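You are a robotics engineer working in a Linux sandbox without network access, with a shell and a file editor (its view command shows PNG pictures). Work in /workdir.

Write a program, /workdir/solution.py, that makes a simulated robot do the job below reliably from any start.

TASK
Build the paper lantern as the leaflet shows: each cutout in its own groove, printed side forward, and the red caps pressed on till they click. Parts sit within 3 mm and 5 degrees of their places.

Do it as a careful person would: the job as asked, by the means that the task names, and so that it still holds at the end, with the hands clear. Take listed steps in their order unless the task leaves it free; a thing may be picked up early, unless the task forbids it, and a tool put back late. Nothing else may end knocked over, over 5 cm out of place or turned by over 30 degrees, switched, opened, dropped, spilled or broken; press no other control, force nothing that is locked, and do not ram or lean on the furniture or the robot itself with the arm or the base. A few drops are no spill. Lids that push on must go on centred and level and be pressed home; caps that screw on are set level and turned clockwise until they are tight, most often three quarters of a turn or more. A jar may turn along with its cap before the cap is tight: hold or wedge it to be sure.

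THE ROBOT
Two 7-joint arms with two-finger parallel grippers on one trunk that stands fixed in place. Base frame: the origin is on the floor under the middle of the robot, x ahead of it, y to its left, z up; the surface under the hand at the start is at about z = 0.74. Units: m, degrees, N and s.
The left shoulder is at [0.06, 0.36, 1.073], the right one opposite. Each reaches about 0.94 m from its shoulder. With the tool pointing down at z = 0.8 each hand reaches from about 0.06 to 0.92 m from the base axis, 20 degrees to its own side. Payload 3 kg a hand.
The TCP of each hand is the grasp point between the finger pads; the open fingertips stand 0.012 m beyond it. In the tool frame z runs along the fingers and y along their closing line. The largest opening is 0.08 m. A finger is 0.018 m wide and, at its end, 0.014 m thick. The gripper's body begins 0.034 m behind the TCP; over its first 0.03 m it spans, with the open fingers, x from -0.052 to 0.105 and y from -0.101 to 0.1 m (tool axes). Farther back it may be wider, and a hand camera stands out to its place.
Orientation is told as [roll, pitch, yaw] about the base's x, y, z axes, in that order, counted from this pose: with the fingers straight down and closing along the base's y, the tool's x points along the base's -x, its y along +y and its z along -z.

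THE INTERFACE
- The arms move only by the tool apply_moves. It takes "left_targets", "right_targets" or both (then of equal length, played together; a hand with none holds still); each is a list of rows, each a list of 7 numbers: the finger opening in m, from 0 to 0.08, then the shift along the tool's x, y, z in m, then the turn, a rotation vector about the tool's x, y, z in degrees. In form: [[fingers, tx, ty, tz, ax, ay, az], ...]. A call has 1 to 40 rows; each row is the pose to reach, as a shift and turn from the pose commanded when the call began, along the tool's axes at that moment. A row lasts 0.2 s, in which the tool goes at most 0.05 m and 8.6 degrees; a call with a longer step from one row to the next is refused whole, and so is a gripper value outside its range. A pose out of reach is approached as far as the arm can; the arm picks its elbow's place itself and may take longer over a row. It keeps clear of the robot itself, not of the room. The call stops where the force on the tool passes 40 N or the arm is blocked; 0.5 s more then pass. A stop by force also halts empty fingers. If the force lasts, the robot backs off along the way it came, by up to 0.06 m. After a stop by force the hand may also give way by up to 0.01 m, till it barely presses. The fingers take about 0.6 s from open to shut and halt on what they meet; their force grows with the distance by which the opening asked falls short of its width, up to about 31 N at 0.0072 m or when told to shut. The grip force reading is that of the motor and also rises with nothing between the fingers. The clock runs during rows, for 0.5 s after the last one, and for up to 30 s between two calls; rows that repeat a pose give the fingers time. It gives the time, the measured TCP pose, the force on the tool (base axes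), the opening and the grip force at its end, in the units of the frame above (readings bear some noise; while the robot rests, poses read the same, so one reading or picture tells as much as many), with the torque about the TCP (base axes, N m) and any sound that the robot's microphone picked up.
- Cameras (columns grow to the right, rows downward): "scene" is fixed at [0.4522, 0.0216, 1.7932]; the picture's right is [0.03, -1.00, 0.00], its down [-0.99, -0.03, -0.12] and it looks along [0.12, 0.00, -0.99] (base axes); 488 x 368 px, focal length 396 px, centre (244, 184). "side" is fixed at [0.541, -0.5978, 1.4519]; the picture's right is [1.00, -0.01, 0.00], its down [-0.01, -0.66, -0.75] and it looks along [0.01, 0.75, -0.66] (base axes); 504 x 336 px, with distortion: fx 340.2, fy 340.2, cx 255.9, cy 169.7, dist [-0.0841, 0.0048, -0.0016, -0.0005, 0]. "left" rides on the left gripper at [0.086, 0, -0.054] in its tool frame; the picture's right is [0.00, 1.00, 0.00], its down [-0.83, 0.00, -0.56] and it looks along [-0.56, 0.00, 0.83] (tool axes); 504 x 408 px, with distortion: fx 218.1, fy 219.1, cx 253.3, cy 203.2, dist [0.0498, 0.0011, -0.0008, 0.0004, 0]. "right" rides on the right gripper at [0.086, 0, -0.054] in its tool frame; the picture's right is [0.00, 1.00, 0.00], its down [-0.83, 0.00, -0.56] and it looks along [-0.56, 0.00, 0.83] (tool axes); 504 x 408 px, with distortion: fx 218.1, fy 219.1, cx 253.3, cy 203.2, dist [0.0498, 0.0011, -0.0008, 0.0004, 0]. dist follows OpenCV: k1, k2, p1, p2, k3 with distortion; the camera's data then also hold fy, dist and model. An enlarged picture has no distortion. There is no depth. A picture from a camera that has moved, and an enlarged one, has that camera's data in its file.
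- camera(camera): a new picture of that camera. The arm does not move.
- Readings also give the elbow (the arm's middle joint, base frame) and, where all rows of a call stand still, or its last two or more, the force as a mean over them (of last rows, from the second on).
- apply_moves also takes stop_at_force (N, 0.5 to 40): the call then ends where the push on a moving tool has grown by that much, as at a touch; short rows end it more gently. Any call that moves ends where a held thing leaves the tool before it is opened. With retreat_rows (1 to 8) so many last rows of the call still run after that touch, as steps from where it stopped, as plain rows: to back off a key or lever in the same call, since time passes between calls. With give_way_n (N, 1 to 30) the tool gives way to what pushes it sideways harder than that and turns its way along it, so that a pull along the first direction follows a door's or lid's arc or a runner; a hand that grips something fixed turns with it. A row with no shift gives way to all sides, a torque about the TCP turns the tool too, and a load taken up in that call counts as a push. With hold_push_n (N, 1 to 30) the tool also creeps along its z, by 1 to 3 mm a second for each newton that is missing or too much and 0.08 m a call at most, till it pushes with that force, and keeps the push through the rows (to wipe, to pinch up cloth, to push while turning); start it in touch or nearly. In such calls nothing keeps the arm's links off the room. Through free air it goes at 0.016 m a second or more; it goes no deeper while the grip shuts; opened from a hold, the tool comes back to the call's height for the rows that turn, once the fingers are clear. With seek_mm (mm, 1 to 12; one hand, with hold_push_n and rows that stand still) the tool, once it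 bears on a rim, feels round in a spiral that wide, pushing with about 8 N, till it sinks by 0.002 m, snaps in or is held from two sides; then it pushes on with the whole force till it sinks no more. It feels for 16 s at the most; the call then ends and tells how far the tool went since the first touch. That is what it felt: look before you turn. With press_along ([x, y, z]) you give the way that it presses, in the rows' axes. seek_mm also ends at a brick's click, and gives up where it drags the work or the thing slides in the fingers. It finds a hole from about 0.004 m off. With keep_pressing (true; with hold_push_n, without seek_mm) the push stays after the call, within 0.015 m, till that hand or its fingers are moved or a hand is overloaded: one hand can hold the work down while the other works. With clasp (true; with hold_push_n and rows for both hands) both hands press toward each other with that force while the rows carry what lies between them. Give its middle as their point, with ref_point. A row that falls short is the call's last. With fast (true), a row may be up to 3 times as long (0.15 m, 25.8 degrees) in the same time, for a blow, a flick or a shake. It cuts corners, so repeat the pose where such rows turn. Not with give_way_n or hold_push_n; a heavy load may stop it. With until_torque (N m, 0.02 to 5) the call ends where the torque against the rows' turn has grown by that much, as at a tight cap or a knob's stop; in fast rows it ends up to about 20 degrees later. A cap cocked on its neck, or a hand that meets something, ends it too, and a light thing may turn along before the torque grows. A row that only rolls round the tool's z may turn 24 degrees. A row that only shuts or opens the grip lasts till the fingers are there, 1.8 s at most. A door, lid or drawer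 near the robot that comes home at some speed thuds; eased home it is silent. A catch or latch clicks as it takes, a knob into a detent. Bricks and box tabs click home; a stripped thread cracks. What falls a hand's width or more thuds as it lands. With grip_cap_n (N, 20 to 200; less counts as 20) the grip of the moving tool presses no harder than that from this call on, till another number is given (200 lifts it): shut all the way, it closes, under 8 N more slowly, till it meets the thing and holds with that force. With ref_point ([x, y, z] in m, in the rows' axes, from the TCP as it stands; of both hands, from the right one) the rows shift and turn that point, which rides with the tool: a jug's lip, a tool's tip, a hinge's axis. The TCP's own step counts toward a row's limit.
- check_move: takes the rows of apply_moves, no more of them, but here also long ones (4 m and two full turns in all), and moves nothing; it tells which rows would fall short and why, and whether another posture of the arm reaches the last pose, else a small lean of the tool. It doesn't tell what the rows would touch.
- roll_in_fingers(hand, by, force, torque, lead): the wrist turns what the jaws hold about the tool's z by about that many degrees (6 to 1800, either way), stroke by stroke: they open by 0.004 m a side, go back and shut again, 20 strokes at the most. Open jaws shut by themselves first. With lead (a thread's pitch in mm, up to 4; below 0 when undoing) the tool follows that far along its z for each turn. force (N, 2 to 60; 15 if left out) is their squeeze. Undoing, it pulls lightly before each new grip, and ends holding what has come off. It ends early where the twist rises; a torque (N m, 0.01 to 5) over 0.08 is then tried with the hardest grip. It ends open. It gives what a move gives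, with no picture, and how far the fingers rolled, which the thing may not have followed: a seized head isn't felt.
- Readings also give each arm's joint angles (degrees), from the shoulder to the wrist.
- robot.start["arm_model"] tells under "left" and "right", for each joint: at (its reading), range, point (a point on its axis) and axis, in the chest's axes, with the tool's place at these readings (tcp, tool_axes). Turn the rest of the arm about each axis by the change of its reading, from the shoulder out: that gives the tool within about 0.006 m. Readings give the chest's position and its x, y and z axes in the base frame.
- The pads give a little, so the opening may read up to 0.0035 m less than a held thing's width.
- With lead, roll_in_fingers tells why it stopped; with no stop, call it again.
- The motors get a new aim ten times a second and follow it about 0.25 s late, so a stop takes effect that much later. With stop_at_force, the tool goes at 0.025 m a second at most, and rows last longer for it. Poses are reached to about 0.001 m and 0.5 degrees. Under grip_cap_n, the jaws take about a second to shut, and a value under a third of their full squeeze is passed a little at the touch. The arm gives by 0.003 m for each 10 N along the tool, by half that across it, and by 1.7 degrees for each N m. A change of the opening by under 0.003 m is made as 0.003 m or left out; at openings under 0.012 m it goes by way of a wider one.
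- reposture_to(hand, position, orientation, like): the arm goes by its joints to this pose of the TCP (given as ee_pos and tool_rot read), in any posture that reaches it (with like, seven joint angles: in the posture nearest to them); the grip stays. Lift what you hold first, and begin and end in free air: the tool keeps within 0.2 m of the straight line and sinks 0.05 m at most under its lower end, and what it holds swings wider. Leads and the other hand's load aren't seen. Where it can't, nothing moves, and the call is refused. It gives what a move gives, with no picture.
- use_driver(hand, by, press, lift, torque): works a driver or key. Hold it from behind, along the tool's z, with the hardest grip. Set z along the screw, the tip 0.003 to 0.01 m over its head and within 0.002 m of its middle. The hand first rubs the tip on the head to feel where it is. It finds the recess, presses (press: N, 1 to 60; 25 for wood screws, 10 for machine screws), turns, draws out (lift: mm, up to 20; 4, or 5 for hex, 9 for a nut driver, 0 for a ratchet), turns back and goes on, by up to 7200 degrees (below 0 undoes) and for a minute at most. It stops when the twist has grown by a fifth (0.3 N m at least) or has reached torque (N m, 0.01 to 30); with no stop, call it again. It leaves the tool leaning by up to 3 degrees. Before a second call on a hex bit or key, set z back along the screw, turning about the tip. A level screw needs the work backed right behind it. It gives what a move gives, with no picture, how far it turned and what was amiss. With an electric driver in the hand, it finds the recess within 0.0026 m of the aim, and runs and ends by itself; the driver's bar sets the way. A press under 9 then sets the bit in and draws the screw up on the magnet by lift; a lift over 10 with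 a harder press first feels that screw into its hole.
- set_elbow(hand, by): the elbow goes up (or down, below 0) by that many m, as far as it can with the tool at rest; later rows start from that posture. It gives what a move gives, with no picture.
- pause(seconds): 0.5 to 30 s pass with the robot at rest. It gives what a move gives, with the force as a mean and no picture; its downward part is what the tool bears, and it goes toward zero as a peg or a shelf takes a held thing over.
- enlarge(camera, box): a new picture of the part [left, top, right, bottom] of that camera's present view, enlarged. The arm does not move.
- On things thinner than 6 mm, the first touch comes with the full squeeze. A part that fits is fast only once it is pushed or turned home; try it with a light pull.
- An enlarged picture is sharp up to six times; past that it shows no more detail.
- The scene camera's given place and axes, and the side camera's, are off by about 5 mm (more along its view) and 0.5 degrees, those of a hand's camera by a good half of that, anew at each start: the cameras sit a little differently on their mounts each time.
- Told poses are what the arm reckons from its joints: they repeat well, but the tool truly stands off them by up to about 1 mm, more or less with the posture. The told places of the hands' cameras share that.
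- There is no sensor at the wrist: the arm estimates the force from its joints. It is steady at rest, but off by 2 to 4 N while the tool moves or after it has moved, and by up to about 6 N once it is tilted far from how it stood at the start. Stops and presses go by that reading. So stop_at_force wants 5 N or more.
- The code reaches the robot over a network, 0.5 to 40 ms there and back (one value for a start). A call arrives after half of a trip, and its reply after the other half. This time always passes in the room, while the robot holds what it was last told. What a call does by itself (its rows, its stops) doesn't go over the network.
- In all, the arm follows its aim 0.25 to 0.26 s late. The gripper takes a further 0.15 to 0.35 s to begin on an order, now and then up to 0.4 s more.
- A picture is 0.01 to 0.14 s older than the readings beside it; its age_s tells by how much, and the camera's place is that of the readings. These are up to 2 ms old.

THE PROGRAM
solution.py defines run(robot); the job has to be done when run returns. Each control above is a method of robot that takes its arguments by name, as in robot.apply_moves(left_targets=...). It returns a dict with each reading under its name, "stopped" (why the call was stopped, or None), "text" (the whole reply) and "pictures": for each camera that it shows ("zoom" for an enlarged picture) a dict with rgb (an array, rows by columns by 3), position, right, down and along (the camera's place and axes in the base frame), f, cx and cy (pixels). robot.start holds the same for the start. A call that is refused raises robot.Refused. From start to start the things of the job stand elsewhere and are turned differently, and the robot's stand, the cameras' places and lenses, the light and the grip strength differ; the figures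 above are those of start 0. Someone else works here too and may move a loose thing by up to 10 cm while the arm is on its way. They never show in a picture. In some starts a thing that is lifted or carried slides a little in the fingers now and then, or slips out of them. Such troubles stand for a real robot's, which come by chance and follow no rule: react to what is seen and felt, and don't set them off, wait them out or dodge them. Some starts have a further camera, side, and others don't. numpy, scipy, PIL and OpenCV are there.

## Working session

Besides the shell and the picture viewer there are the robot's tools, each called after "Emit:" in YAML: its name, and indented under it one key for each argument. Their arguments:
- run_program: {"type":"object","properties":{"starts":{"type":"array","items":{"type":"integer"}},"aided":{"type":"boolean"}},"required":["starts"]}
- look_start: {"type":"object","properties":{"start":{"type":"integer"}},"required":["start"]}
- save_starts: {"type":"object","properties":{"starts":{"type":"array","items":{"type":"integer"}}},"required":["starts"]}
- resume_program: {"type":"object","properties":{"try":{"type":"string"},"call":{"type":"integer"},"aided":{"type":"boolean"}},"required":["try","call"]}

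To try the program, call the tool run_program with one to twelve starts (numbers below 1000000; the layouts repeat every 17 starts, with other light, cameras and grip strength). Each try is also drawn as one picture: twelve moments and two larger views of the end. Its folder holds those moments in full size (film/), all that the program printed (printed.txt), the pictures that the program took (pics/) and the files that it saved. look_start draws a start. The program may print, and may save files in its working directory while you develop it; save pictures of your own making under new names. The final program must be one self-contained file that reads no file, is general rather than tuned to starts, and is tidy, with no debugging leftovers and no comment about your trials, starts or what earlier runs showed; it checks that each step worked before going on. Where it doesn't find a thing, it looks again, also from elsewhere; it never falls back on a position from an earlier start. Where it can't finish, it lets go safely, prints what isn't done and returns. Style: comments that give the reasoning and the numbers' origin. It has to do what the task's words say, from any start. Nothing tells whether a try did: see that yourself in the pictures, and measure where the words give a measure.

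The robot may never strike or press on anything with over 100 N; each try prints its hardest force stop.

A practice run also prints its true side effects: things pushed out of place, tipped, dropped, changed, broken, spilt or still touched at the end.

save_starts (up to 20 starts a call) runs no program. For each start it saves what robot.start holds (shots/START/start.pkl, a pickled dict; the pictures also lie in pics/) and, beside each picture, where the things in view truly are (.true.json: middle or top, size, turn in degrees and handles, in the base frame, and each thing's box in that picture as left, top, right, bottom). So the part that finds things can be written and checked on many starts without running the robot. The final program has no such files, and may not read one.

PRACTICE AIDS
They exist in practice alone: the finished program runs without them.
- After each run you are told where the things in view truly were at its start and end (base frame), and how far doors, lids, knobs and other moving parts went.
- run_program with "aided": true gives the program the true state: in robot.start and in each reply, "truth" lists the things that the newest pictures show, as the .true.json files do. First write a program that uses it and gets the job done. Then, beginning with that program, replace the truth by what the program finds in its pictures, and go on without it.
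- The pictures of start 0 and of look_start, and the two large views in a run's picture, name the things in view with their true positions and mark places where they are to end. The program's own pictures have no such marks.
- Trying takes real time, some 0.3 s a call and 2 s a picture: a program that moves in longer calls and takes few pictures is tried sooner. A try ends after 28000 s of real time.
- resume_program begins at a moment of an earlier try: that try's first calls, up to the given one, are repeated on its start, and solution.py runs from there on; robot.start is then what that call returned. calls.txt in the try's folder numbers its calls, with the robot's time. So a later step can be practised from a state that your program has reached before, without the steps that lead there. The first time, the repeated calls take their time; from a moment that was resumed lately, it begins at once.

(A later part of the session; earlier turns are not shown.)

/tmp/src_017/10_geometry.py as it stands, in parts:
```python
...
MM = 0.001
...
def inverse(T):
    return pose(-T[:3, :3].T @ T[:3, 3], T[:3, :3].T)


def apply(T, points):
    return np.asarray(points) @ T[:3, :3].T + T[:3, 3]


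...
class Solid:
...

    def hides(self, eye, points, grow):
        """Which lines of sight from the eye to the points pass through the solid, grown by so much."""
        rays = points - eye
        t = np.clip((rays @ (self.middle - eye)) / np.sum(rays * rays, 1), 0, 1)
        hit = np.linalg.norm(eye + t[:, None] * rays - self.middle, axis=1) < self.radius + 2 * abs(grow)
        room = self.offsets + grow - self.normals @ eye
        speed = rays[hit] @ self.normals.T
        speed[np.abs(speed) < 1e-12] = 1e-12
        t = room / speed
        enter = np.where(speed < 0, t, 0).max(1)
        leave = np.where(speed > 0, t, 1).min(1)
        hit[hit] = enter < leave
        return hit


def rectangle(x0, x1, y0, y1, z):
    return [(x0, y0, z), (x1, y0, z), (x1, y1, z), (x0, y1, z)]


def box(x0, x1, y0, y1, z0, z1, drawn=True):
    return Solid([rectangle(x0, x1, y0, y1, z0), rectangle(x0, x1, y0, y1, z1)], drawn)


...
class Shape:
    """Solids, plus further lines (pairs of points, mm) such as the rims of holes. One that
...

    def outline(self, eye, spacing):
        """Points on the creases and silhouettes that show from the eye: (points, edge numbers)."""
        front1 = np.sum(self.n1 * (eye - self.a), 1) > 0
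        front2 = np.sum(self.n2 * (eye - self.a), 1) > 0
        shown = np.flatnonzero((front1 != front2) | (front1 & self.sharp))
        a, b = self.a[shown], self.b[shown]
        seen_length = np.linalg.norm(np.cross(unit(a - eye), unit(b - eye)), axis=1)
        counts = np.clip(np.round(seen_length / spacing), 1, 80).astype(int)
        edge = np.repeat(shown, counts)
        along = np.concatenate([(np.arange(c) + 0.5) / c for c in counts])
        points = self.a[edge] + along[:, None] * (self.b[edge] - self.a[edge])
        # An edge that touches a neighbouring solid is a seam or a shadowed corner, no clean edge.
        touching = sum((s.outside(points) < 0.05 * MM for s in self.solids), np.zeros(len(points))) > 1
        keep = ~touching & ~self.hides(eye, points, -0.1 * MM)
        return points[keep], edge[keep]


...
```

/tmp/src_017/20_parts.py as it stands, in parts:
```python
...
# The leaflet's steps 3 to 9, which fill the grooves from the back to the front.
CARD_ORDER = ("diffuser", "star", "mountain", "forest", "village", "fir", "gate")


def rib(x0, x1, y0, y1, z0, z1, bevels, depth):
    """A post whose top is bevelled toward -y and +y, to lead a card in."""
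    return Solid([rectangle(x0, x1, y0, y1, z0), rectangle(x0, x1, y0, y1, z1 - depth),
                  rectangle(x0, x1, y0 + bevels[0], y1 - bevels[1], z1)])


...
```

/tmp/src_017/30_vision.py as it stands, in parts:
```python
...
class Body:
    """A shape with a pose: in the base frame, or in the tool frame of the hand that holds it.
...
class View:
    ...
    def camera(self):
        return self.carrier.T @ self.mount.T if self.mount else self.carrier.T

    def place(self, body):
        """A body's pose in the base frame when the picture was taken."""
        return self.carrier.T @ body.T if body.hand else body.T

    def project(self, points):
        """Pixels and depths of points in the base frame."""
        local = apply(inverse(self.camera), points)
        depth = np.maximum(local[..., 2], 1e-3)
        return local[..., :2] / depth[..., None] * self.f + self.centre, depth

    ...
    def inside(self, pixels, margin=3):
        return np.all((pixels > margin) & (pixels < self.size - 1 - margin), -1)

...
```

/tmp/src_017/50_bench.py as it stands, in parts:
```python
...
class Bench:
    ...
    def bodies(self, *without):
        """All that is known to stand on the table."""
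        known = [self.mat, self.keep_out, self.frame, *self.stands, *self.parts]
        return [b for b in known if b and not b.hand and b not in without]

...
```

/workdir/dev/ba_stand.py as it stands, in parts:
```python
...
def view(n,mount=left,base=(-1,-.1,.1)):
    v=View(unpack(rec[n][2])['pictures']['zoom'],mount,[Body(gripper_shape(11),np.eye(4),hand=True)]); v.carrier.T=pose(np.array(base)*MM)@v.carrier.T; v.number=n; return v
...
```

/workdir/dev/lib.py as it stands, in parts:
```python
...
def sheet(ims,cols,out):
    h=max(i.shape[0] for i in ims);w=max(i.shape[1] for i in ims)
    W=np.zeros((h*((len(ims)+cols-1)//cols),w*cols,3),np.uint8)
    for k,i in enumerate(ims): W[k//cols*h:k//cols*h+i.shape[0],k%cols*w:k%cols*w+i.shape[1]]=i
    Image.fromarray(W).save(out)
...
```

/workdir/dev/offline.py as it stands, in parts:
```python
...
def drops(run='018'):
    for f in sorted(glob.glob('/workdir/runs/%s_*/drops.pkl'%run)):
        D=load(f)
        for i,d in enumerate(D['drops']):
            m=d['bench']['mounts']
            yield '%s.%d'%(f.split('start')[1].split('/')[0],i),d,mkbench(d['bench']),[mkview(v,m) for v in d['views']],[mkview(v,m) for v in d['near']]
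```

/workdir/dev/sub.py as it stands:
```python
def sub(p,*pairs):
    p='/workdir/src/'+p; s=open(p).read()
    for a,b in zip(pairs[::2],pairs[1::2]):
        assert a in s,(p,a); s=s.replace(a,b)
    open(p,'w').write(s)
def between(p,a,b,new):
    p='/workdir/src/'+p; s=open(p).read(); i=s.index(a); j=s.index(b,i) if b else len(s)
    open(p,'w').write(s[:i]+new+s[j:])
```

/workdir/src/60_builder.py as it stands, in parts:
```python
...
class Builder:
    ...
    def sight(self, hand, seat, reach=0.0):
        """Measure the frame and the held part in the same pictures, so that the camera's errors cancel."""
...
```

View /workdir/v/a.png

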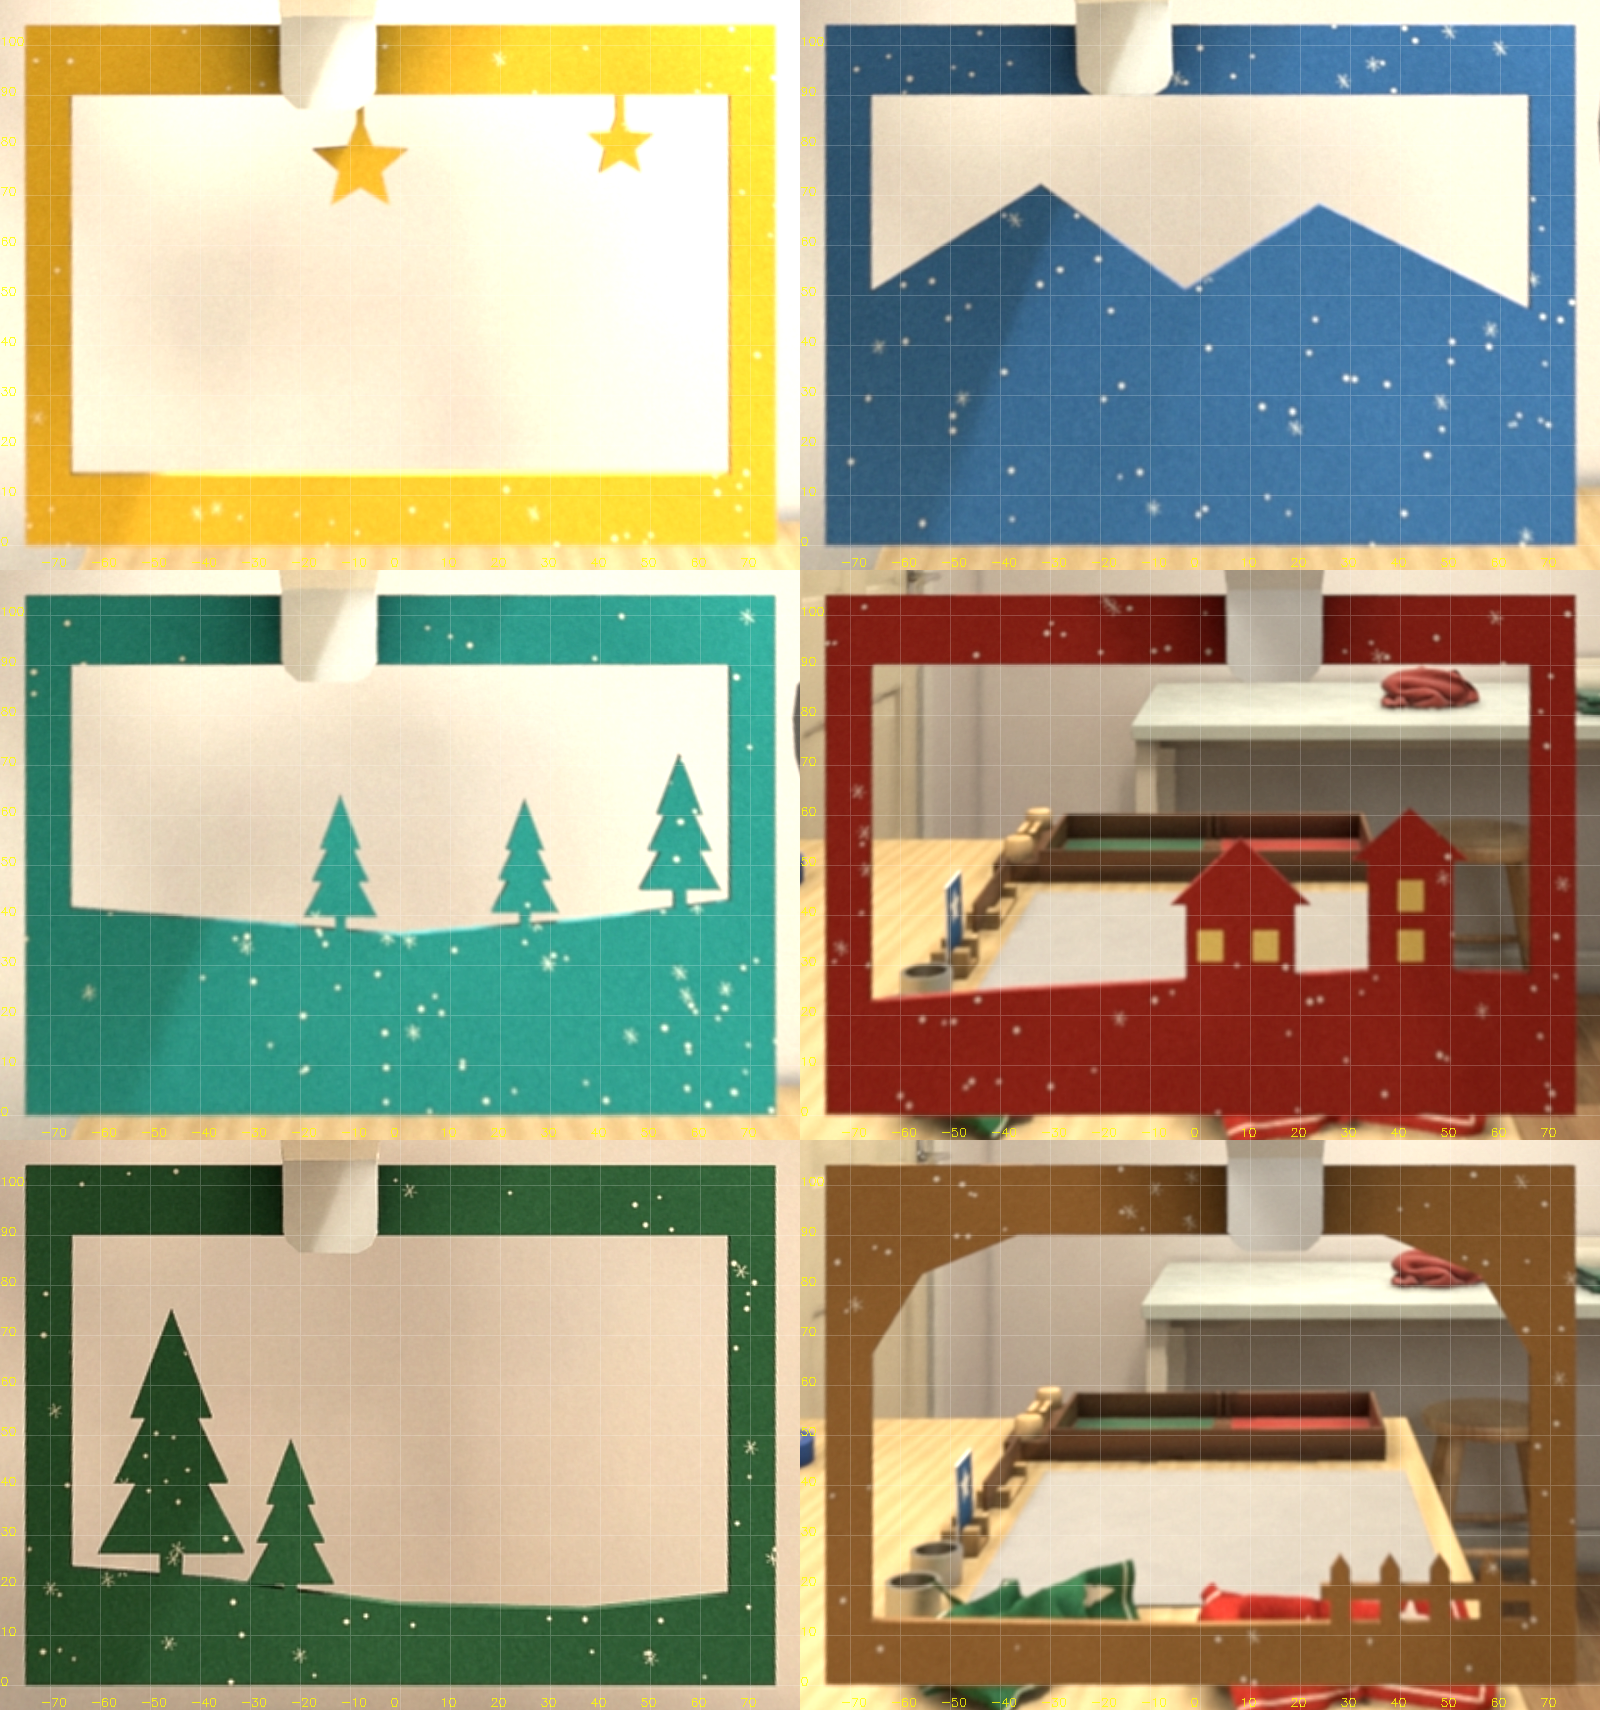

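```bash
cd /workdir; python - <<'E'
exec(open('dev/sub.py').read())
between('10_geometry.py','    def hides(self, eye, points, grow):\n        """Which lines of sight from the eye to the points pass','\n\ndef rectangle','''    def entry(self, eye, points, grow):
        """After which part of the way from the eye to each point the solid, grown by so much, begins; 1 if never."""
        rays = points - eye
        t = np.clip((rays @ (self.middle - eye)) / np.sum(rays * rays, 1), 0, 1)
        near = np.linalg.norm(eye + t[:, None] * rays - self.middle, axis=1) < self.radius + 2 * abs(grow)
        room = self.offsets + grow - self.normals @ eye
        speed = rays[near] @ self.normals.T
        speed[np.abs(speed) < 1e-12] = 1e-12
        t = room / speed
        enter = np.where(speed < 0, t, 0).max(1)
        leave = np.where(speed > 0, t, 1).min(1)
        way = np.ones(len(points))
        way[near] = np.where(enter < leave, enter, 1)
        return way
''')
between('10_geometry.py','    def hides(self, eye, points, grow):\n        hidden','    def outline','''    def entry(self, eye, points, grow):
        return functools.reduce(np.minimum, (s.entry(eye, points, grow) for s in self.solids), np.ones(len(points)))

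    def hides(self, eye, points, grow):
        return self.entry(eye, points, grow) < 1

''')
sub('20_parts.py','''

def rib(''','''
# The cutouts' windows as (x, z), seen from the printed side. The diffuser has none.
BAR_SIDE, BAR_TOP = 9, 14
WINDOWS = {
    "star": [(-66, 90), (-66, 14), (66, 14), (66, 90), (46, 90), (50, 81), (48, 74), (40, 74), (38, 81), (42, 90),
             (-6, 90), (-6, 81), (1, 79), (-2, 68), (-14, 68), (-17, 79), (-10, 81), (-10, 90)],
    "mountain": [(-66, 90), (-66, 51), (-32, 72), (-3, 51), (24, 68), (66, 48), (66, 90)],
    "forest": [(-66, 90), (-66, 42), (-19, 38), (-12, 64), (-5, 37), (18, 38), (25, 63), (32, 39), (48, 42),
               (56, 72), (64, 43), (66, 43), (66, 90)],
    "village": [(-66, 90), (-66, 23), (-3, 27), (-3, 43), (8, 55), (19, 43), (19, 28), (34, 29), (34, 53), (42, 61),
                (50, 53), (50, 29), (66, 29), (66, 90)],
    "fir": [(-66, 90), (-66, 24), (-61, 24), (-46, 75), (-31, 21), (-22, 49), (-13, 18), (37, 15), (66, 19), (66, 90)],
    "gate": [(-37, 90), (-56, 82), (-66, 66), (-66, 13), (27, 13), (27, 22), (66, 22), (66, 66), (56, 82), (37, 90)],
}


def in_window(name, x, z):
    """How far (mm) a point of a card's plane lies inside its window; below 0 if it doesn't."""
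    if name not in WINDOWS:
        return -np.inf
    return cv2.pointPolygonTest(np.array(WINDOWS[name], np.float32), (float(x), float(z)), True)


def rib(''')
E
cat > src/37_tint.py <<'E'

def tint(rgb):
    """Shares of red and green, and log brightness: each in units of how much it varies with light and camera."""
    rgb = np.asarray(rgb, np.float32) + 1
    total = rgb.sum(-1, keepdims=True)
    return np.concatenate([rgb[..., :2] / total / np.float32([0.02, 0.015]), np.log(total) / 0.5], -1)


class Clue:
    """Where a picture has a part's colour (+1) rather than that of the known body that belongs there (-1)."""

    def __init__(self, view, colour, bodies):
        self.view, self.blurred = view, {}
        pixels = np.stack(np.meshgrid(*(np.arange(0, n, 2) for n in view.size)), -1).reshape(-1, 2)
        ends = apply(view.camera, 2 * np.c_[(pixels - view.centre) / view.f, np.ones(len(pixels))])    # 2 m deep
        ways = []
        for body in [*bodies, *view.blockers]:
            into = inverse(view.place(body))
            ways.append(body.shape.entry(apply(into, view.camera[:3, 3]), apply(into, ends), 0.5 * MM))
        size = tuple((view.size[::-1] + 1) // 2)
        self.depth, owner = 2 * np.min(ways, 0).reshape(size), np.argmin(ways, 0).reshape(size)
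        seen, own = tint(view.smooth[::2, ::2]), tint(colour)
        away = np.linalg.norm(seen - own, axis=2)
        # Strong colours vary more. Where the known body looks like the part, the picture tells nothing.
        usual = np.full(size, 2 * (3 + 0.25 * np.linalg.norm((own - tint((1, 1, 1)))[:2]))) - away
        telling = np.ones(size)
        for label in np.unique(owner):
            typical = np.median(seen[owner == label], 0)
            near = ndimage.binary_dilation(owner == label, iterations=2)
            usual[near] = np.minimum(usual[near], np.linalg.norm(seen[near] - typical, axis=1))
            telling[near] = np.minimum(telling[near], np.linalg.norm(typical - own) / 2 - 0.3)
        self.likeness = (np.clip((usual - away) / 2, -1, 1) * np.maximum(telling, 0)).astype(np.float32)

    def at(self, points, blur):
        """The likeness at these points, blurred over so many mm; 0 where they are out of sight."""
        pixels, depth = self.view.project(points)
        sigma = round(blur * MM * self.view.f / np.median(depth.flat[::50])) / 2
        if sigma not in self.blurred:
            self.blurred[sigma] = cv2.GaussianBlur(self.likeness, (0, 0), max(sigma, 0.3))
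        column, row = np.moveaxis((np.clip(pixels, 0, self.view.size - 1) / 2).astype(int), -1, 0)
        shown = self.view.inside(pixels) & (depth < self.depth[row, column] + (4 + blur) * MM)
        return self.blurred[sigma][row, column] * shown
E
cat > /tmp/t.py <<'E'
exec(open('/workdir/dev/offline.py').read())
import time
TOP=Body(Shape([box(200,1400,-1000,1000,700,740,False)]),np.eye(4),name='table')
L={'diffuser':160,'star':90,'mountain':75,'forest':65,'village':55,'fir':50,'gate':75}
ims=[]
for tag,d,b,ov,near in drops():
    t=[t for t in d['truth'] if t['name'].startswith(d['name'])][0]
    if t['tilt']<3: continue
    col=np.r_[d['colour'],1-d['colour'].sum()]*3*L[d['name']]
    t0=time.time(); c=Clue(near[1],col,[TOP]+b.bodies()); 
    im=np.dstack([np.clip(c.likeness,0,1)*255,np.clip(c.likeness,0,1)*255,np.clip(1+c.likeness,0,1)*150]).astype(np.uint8)[::-1,::-1].copy()
    cv2.putText(im,tag+d['name'],(4,14),0,.5,(255,0,0),1); ims.append(im)
print(time.time()-t0); sheet(ims,5,'v/a.png')
E
python /tmp/t.py
```

```text
0.7936241626739502
```

View /workdir/v/a.png

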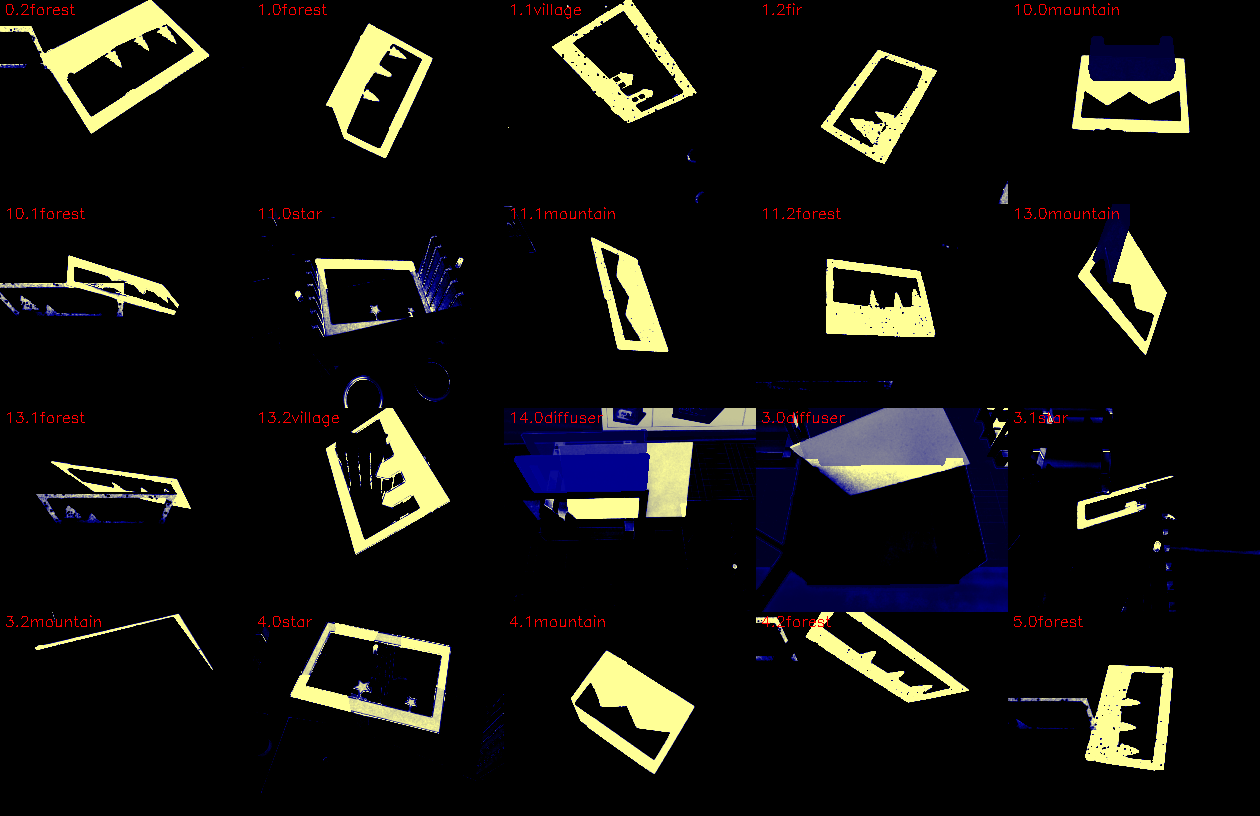

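```bash
cd /workdir; wc -l src/*; ls dev runs; cat src/00_head* src/10_geometry* src/20_parts*
```

```text
   12 src/00_head.py
  202 src/10_geometry.py
  121 src/20_parts.py
  231 src/30_vision.py
   56 src/35_search.py
   42 src/37_tint.py
  232 src/40_arm.py
   63 src/45_kinds.py
  119 src/50_bench.py
  251 src/55_finder.py
  329 src/60_builder.py
 1658 total
dev:
ba_fing.py
ba_frame.py
ba_rest.py
ba_stand.py
ba_tea.py
base.py
build.py
cards.py
ctx.sh
drop.py
dropsheet.py
grab.py
hook.py
lib.py
mounts.pkl
offline.py
reach.py
replay.py
state.py
sub.py
sumry.py
t1.py
t2.py
t_search.py
t_search2.py
tile.py
tri.py
truths.py
x_survey.py

runs:
002_start0
003_start0
004_start0
005_start3
006_start20
006_start3
007_start4
008_start4
009_start18
009_start19
009_start21
009_start22
009_start23
009_start24
009_start27
009_start28
009_start32
010_start0
011_start0
012_start0
013_start0
013_start1
014_start0
014_start1
015_start2
015_start6
016_start10
016_start11
016_start12
016_start13
016_start14
016_start15
016_start16
016_start2
016_start5
016_start7
016_start8
016_start9
017_start16
017_start36
017_start37
017_start38
017_start40
017_start43
017_start50
017_start7
018_start0
018_start1
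018_start10
018_start11
018_start13
018_start14
018_start3
018_start4
018_start5
018_start8
019_start0
020_start5
import collections
import dataclasses
import functools
import itertools

import cv2
import numpy as np
from scipy import fft, ndimage
from scipy.optimize import linear_sum_assignment
from scipy.spatial.transform import Rotation


# ----------------------------------------------------------------------------------------------
# Poses: 4 x 4 matrices, metres and degrees
# ----------------------------------------------------------------------------------------------

MM = 0.001
UP = np.array([0.0, 0.0, 1.0])
FINGERS_DOWN = np.diag([-1.0, 1.0, -1.0])    # the tool's axes at roll = pitch = yaw = 0


def pose(position=(0, 0, 0), rotation=None):
    T = np.eye(4)
    T[:3, 3] = position
    if rotation is not None:
        T[:3, :3] = rotation
    return T


def turn(rotvec):
    """Rotation matrix of a rotation vector in degrees."""
    return cv2.Rodrigues(np.radians(np.asarray(rotvec, float)))[0]


def rotvec(R):
    return Rotation.from_matrix(R[:3, :3]).as_rotvec(degrees=True)


def inverse(T):
    return pose(-T[:3, :3].T @ T[:3, 3], T[:3, :3].T)


def apply(T, points):
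    return np.asarray(points) @ T[:3, :3].T + T[:3, 3]


def shifted(T, shift):
    """T moved along the base's axes."""
    return pose(T[:3, 3] + shift, T[:3, :3])


def upright(x, y, z, yaw=0.0):
    return pose((x, y, z), turn((0, 0, yaw)))


def heading(T):
    """Direction of a pose's x axis, seen from above."""
    return np.degrees(np.arctan2(T[1, 0], T[0, 0]))


def angle_between(a, b):
    return np.degrees(np.arctan2(np.linalg.norm(np.cross(a, b)), np.dot(a, b)))


def gap(A, B):
    """Distance and angle between two poses."""
    return np.linalg.norm(A[:3, 3] - B[:3, 3]), np.linalg.norm(rotvec(A[:3, :3].T @ B[:3, :3]))


def unit(v):
    v = np.asarray(v, float)
    return v / np.maximum(np.linalg.norm(v, axis=-1, keepdims=True), 1e-12)


def wrap(angle):
    return (angle + 180.0) % 360.0 - 180.0


def swing(a, b):
    """The smallest rotation that takes direction a to direction b."""
    return turn(unit(np.cross(a, b)) * angle_between(a, b))


# ----------------------------------------------------------------------------------------------
# Shapes: unions of convex solids. They give the edges to look for, what hides what, and clearance
# ----------------------------------------------------------------------------------------------

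class Solid:
    """A convex solid, lofted through loops of equally many corners (mm)."""

    def __init__(self, loops, drawn=True):
        V = np.asarray(loops, float) * MM
        rings, n = V.shape[:2]
        self.loops, self.corners, self.drawn = V, V.reshape(-1, 3), drawn
        middle = self.corners.mean(0)
        nxt = np.roll(V, -1, axis=1)
        sides = np.cross(nxt[1:] - V[:-1], V[1:] - nxt[:-1]).reshape(-1, 3)
        ends = [np.cross(loop, np.roll(loop, -1, axis=0)).sum(0) for loop in (V[0], V[-1])]
        self.normals = unit(np.vstack([sides] + ends))
        on_face = np.vstack([V[:-1].reshape(-1, 3), V[0, 0], V[-1, 0]])
        self.normals *= np.sign(np.sum(self.normals * (on_face - middle), 1))[:, None]
        self.offsets = np.sum(self.normals * on_face, 1)
        self.middle, self.radius = middle, np.linalg.norm(self.corners - middle, axis=1).max()
        # Each edge: its two corners and the two faces that meet in it.
        bottom, top = (rings - 1) * n, (rings - 1) * n + 1
        edges = []
        for r in range(rings):
            for i in range(n):
                edges.append((r * n + i, r * n + (i + 1) % n,
                              (r - 1) * n + i if r else bottom, r * n + i if r < rings - 1 else top))
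                if r < rings - 1:
                    edges.append((r * n + i, (r + 1) * n + i, r * n + (i - 1) % n, r * n + i))
        self.edges = np.array(edges)

    def outside(self, points):
        """How far outside each point lies (a lower bound; negative inside)."""
        return (points @ self.normals.T - self.offsets).max(-1)

    def skin(self, spacing):
        """Points all over the surface, at most so far apart."""
        V = self.loops
        hubs = [np.tile(loop.mean(0), (len(loop), 1)) for loop in (V[0], V[-1])]
        points = []
        for low, high in zip([hubs[0], *V], [*V, hubs[1]]):
            for t in np.linspace(0, 1, int(np.linalg.norm(high - low, axis=1).max() / spacing) + 2):
                loop = low + t * (high - low)
                for a, b in zip(loop, np.roll(loop, -1, axis=0)):
                    points.append(np.linspace(a, b, int(np.linalg.norm(b - a) / spacing) + 1, endpoint=False))
        return np.vstack(points)

    def entry(self, eye, points, grow):
        """After which part of the way from the eye to each point the solid, grown by so much, begins; 1 if never."""
        rays = points - eye
        t = np.clip((rays @ (self.middle - eye)) / np.sum(rays * rays, 1), 0, 1)
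        near = np.linalg.norm(eye + t[:, None] * rays - self.middle, axis=1) < self.radius + 2 * abs(grow)
        room = self.offsets + grow - self.normals @ eye
        speed = rays[near] @ self.normals.T
        speed[np.abs(speed) < 1e-12] = 1e-12
        t = room / speed
        enter = np.where(speed < 0, t, 0).max(1)
        leave = np.where(speed > 0, t, 1).min(1)
        way = np.ones(len(points))
        way[near] = np.where(enter < leave, enter, 1)
        return way


def rectangle(x0, x1, y0, y1, z):
    return [(x0, y0, z), (x1, y0, z), (x1, y1, z), (x0, y1, z)]


def box(x0, x1, y0, y1, z0, z1, drawn=True):
    return Solid([rectangle(x0, x1, y0, y1, z0), rectangle(x0, x1, y0, y1, z1)], drawn)


def lathe(profile, x=0.0, y=0.0, sides=32, drawn=True):
    """A solid of revolution about an upright axis; the profile lists (radius, height)."""
    a = np.arange(sides) * 2 * np.pi / sides
    return Solid([np.c_[x + r * np.cos(a), y + r * np.sin(a), np.full(sides, z)] for r, z in profile], drawn)


def circle(x, y, z, radius):
    """A level circle as a list of chords."""
    a = np.arange(33) * 2 * np.pi / 32
    points = np.c_[x + radius * np.cos(a), y + radius * np.sin(a), np.full(33, z)]
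    return list(zip(points[:-1], points[1:]))


class Shape:
    """Solids, plus further lines (pairs of points, mm) such as the rims of holes. One that
    isn't `creased` has rounded edges, and only its silhouette shows sharply."""

    def __init__(self, solids=(), lines=(), creased=True):
        self.solids, self.lines, self.creased = list(solids), np.reshape(lines, (-1, 2, 3)), creased
        parts = [(s.corners[s.edges[:, 0]], s.corners[s.edges[:, 1]],
                  s.normals[s.edges[:, 2]], s.normals[s.edges[:, 3]]) for s in solids if s.drawn]
        ends = self.lines * MM
        # Two opposite faces make a line a silhouette from wherever it is seen.
        parts.append((ends[:, 0], ends[:, 1], np.tile(UP, (len(ends), 1)), np.tile(-UP, (len(ends), 1))))
        self.a, self.b, self.n1, self.n2 = (np.vstack(p) for p in zip(*parts))
        self.sharp = creased & (np.sum(self.n1 * self.n2, 1) < np.cos(np.radians(40)))
        corners = np.vstack([s.corners for s in solids] + [self.a, self.b])
        self.bounds = np.array(list(itertools.product(*zip(corners.min(0), corners.max(0)))))

    def skin(self):
        return np.vstack([s.skin(4 * MM) for s in self.solids])

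    def entry(self, eye, points, grow):
        return functools.reduce(np.minimum, (s.entry(eye, points, grow) for s in self.solids), np.ones(len(points)))

    def hides(self, eye, points, grow):
        return self.entry(eye, points, grow) < 1

    def outline(self, eye, spacing):
        """Points on the creases and silhouettes that show from the eye: (points, edge numbers)."""
        front1 = np.sum(self.n1 * (eye - self.a), 1) > 0
        front2 = np.sum(self.n2 * (eye - self.a), 1) > 0
        shown = np.flatnonzero((front1 != front2) | (front1 & self.sharp))
        a, b = self.a[shown], self.b[shown]
        seen_length = np.linalg.norm(np.cross(unit(a - eye), unit(b - eye)), axis=1)
        counts = np.clip(np.round(seen_length / spacing), 1, 80).astype(int)
        edge = np.repeat(shown, counts)
        along = np.concatenate([(np.arange(c) + 0.5) / c for c in counts])
        points = self.a[edge] + along[:, None] * (self.b[edge] - self.a[edge])
        # An edge that touches a neighbouring solid is a seam or a shadowed corner, no clean edge.
        touching = sum((s.outside(points) < 0.05 * MM for s in self.solids), np.zeros(len(points))) > 1
        keep = ~touching & ~self.hides(eye, points, -0.1 * MM)
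        return points[keep], edge[keep]


def joined(pieces):
    """One shape made of several, each given as (shape, pose)."""
    return Shape([Solid(apply(T, s.loops) / MM, s.drawn) for shape, T in pieces for s in shape.solids],
                 np.vstack([apply(T, shape.lines * MM) / MM for shape, T in pieces]), pieces[0][0].creased)


# ----------------------------------------------------------------------------------------------
# The kit and the hand. All sizes (mm) were measured in enlarged pictures taken from several sides
# ----------------------------------------------------------------------------------------------

TABLE = 0.74           # m, as the robot's description gives it
MAT_HEIGHT = 8.0

# The frame's axes: origin under the middle between the pins, x along the cards, y to the back.
FLOOR, RING_TOP, WALL_TOP, PIN_TOP = 14.0, 20.0, 118.9, 134.0
PIN_X, RING_X, RING_Y, GROOVE_PITCH = 83.0, 42.0, 88.0, 15.0
# A card's axes: origin in the middle of its lower edge, x along it, y to its unprinted back.
CARD_HEIGHT, CARD_HALF = 104.0, 75.0
STAND_FLOOR, STAND_TOP, SLOT_PITCH = 6.0, 31.7, 40.0
ROOF_PLATE = 7.0

# The leaflet's steps 3 to 9, which fill the grooves from the back to the front.
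CARD_ORDER = ("diffuser", "star", "mountain", "forest", "village", "fir", "gate")

# The cutouts' windows as (x, z), seen from the printed side. The diffuser has none.
BAR_SIDE, BAR_TOP = 9, 14
WINDOWS = {
    "star": [(-66, 90), (-66, 14), (66, 14), (66, 90), (46, 90), (50, 81), (48, 74), (40, 74), (38, 81), (42, 90),
             (-6, 90), (-6, 81), (1, 79), (-2, 68), (-14, 68), (-17, 79), (-10, 81), (-10, 90)],
    "mountain": [(-66, 90), (-66, 51), (-32, 72), (-3, 51), (24, 68), (66, 48), (66, 90)],
    "forest": [(-66, 90), (-66, 42), (-19, 38), (-12, 64), (-5, 37), (18, 38), (25, 63), (32, 39), (48, 42),
               (56, 72), (64, 43), (66, 43), (66, 90)],
    "village": [(-66, 90), (-66, 23), (-3, 27), (-3, 43), (8, 55), (19, 43), (19, 28), (34, 29), (34, 53), (42, 61),
                (50, 53), (50, 29), (66, 29), (66, 90)],
    "fir": [(-66, 90), (-66, 24), (-61, 24), (-46, 75), (-31, 21), (-22, 49), (-13, 18), (37, 15), (66, 19), (66, 90)],
    "gate": [(-37, 90), (-56, 82), (-66, 66), (-66, 13), (27, 13), (27, 22), (66, 22), (66, 66), (56, 82), (37, 90)],
}


def in_window(name, x, z):
    """How far (mm) a point of a card's plane lies inside its window; below 0 if it doesn't."""
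    if name not in WINDOWS:
        return -np.inf
    return cv2.pointPolygonTest(np.array(WINDOWS[name], np.float32), (float(x), float(z)), True)


def rib(x0, x1, y0, y1, z0, z1, bevels, depth):
    """A post whose top is bevelled toward -y and +y, to lead a card in."""
    return Solid([rectangle(x0, x1, y0, y1, z0), rectangle(x0, x1, y0, y1, z1 - depth),
                  rectangle(x0, x1, y0 + bevels[0], y1 - bevels[1], z1)])


def frame_shape():
    solids, lines = [box(-92.7, 92.7, -56.9, 114.6, 0, FLOOR - 0.4)], []    # less its bevels
    for s in (-1, 1):
        solids.append(box(s * 75.9, s * 89.7, -54.9, 54.9, FLOOR - 0.4, WALL_TOP))
        solids.append(lathe([(3, WALL_TOP), (3, 131.3), (1.8, PIN_TOP)], s * PIN_X, sides=16))
        lines += circle(s * RING_X, RING_Y, RING_TOP, 19.4) + circle(s * RING_X, RING_Y, RING_TOP, 22.55)
        for k in range(8):    # eight ribs leave seven grooves, 3.2 wide and 7.1 at the mouth
            y = (k - 3.5) * GROOVE_PITCH
            solids.append(rib(s * 70, s * 75.9, max(y - 5.9, -54.9), min(y + 5.9, 54.9), FLOOR - 0.4, WALL_TOP,
                              (1.95 * (k > 0), 1.95 * (k < 7)), 3.2))
    solids += [lathe([(22.5, FLOOR), (22.5, RING_TOP - 0.2)], s * RING_X, RING_Y, 12, False) for s in (-1, 1)]
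    return Shape(solids, lines)


def roof_shape():
    solids = [box(s * 72.1, s * 93, -56.9, 56.9, 0, ROOF_PLATE) for s in (-1, 1)]
    solids += [box(-72.1, 72.1, s * 49.1, s * 56.9, 0, ROOF_PLATE) for s in (-1, 1)]
    solids += [box(-14.9, 14.9, -49.1, 49.1, 0, ROOF_PLATE), lathe([(13, ROOF_PLATE), (13, 28.3), (12.6, 30)])]
    return Shape(solids, circle(-PIN_X, 0, ROOF_PLATE, 3.8) + circle(PIN_X, 0, ROOF_PLATE, 3.8))


def slot_places(count):
    """Where a stand holds its cards, in its own axes (which are a card's)."""
    return [pose((0, (k - (count - 1) / 2) * SLOT_PITCH * MM, STAND_FLOOR * MM)) for k in range(count)]


def stand_shape(count):
    """A plate with two rows of posts. The slots are 3.1 wide, and 5.8 at the mouth."""
    end = count * SLOT_PITCH / 2 - 4
    cuts = [-end] + [T[1, 3] / MM + d for T in slot_places(count) for d in (-1.55, 1.55)] + [end]
    posts = [rib(s * 47.9, s * 59.8, a, b, STAND_FLOOR, STAND_TOP, (1.35 * (a > -end), 1.35 * (b < end)), 2.7)
             for s in (-1, 1) for a, b in zip(cuts[::2], cuts[1::2])]
    return Shape([box(-59.8, 59.8, -end, end, 0, STAND_FLOOR)] + posts)


FRAME = frame_shape()
ROOF = roof_shape()
STANDS = {count: stand_shape(count) for count in (3, 4)}
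CARD = Shape([box(-CARD_HALF, CARD_HALF, -1.03, 1.03, 0, CARD_HEIGHT)])
TEALIGHT = Shape([lathe([(17.4, 0), (18.46, 1.1), (18.46, 19.7), (17.6, 20.5)]),
                  lathe([(2.6, 20.5), (4.4, 26.4), (3.15, 33.4), (0.7, 39.1)], sides=16)], creased=False)
CAP = Shape([lathe([(9, 0), (9, 14.1), (8, 16.3), (6.8, 18.3), (4.7, 19.5), (2, 20)], sides=24)])
MAT = Shape([box(-390, 390, -160, 160, 0, MAT_HEIGHT)])

FINGERTIP = 12.0    # beyond the TCP


@functools.lru_cache(maxsize=None)
def gripper_shape(half):
    """Fingers (opened by `half` each) and palm: what the hand's own camera sees of it."""
    solids = [Solid([rectangle(-21, 21, -96, 96, -34), rectangle(-25, 25, -105, 105, -45),
                     rectangle(-27, 27, -105, 105, -126)], False)]
    for s in (-1, 1):
        def across(x, y0, y1, z):
            return rectangle(-x, x, s * (half + y0), s * (half + y1), z)
        solids += [Solid([across(9, 0, 14, FINGERTIP), across(9, 0, 14, -5.3)], False),
                   Solid([across(9, 7.5, 15.3, -5.3), across(10.5, 17.5, 26.5, -24)], False),
                   Solid([across(10.5, 10.5, 26.5, -23), across(10.5, 10.5, 26.5, -34)], False)]
    return Shape(solids)


# The rest of the hand: the box at its back, the camera with its stalk, and the flange.
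HAND_REST = Shape([box(-54, -28, -17, 17, -83, -43), box(74, 114, -15, 15, -84, -46), box(20, 80, -6, 6, -98, -66),
                   lathe([(46, -110), (46, -90)], sides=12), lathe([(92, -160), (92, -108)], sides=12)])


def finger_marks(half):
    """Clean edges of the pads and fingers, which show where the camera truly sits on the hand."""
    marks = [((8.9, 9.09, -3), (8.9, 9.09, 8)), ((8.9, 13.99, -3), (8.9, 13.99, 8)),
             ((7.5, 3, 10.82), (7.5, 11, 10.82)), ((-8.9, 2.5, -5.23), (-8.9, 6, -5.23)),
             ((-7, 7.81, -5.36), (7, 7.81, -5.36)), ((8.9, 2.5, -5.36), (8.9, 6, -5.36)),
             ((9, 16.14, -7), (10, 22.45, -18))]
    return Shape(lines=np.vstack([(np.array(marks) + (0, half, 0)) * (1, s, 1) for s in (-1, 1)]))
```

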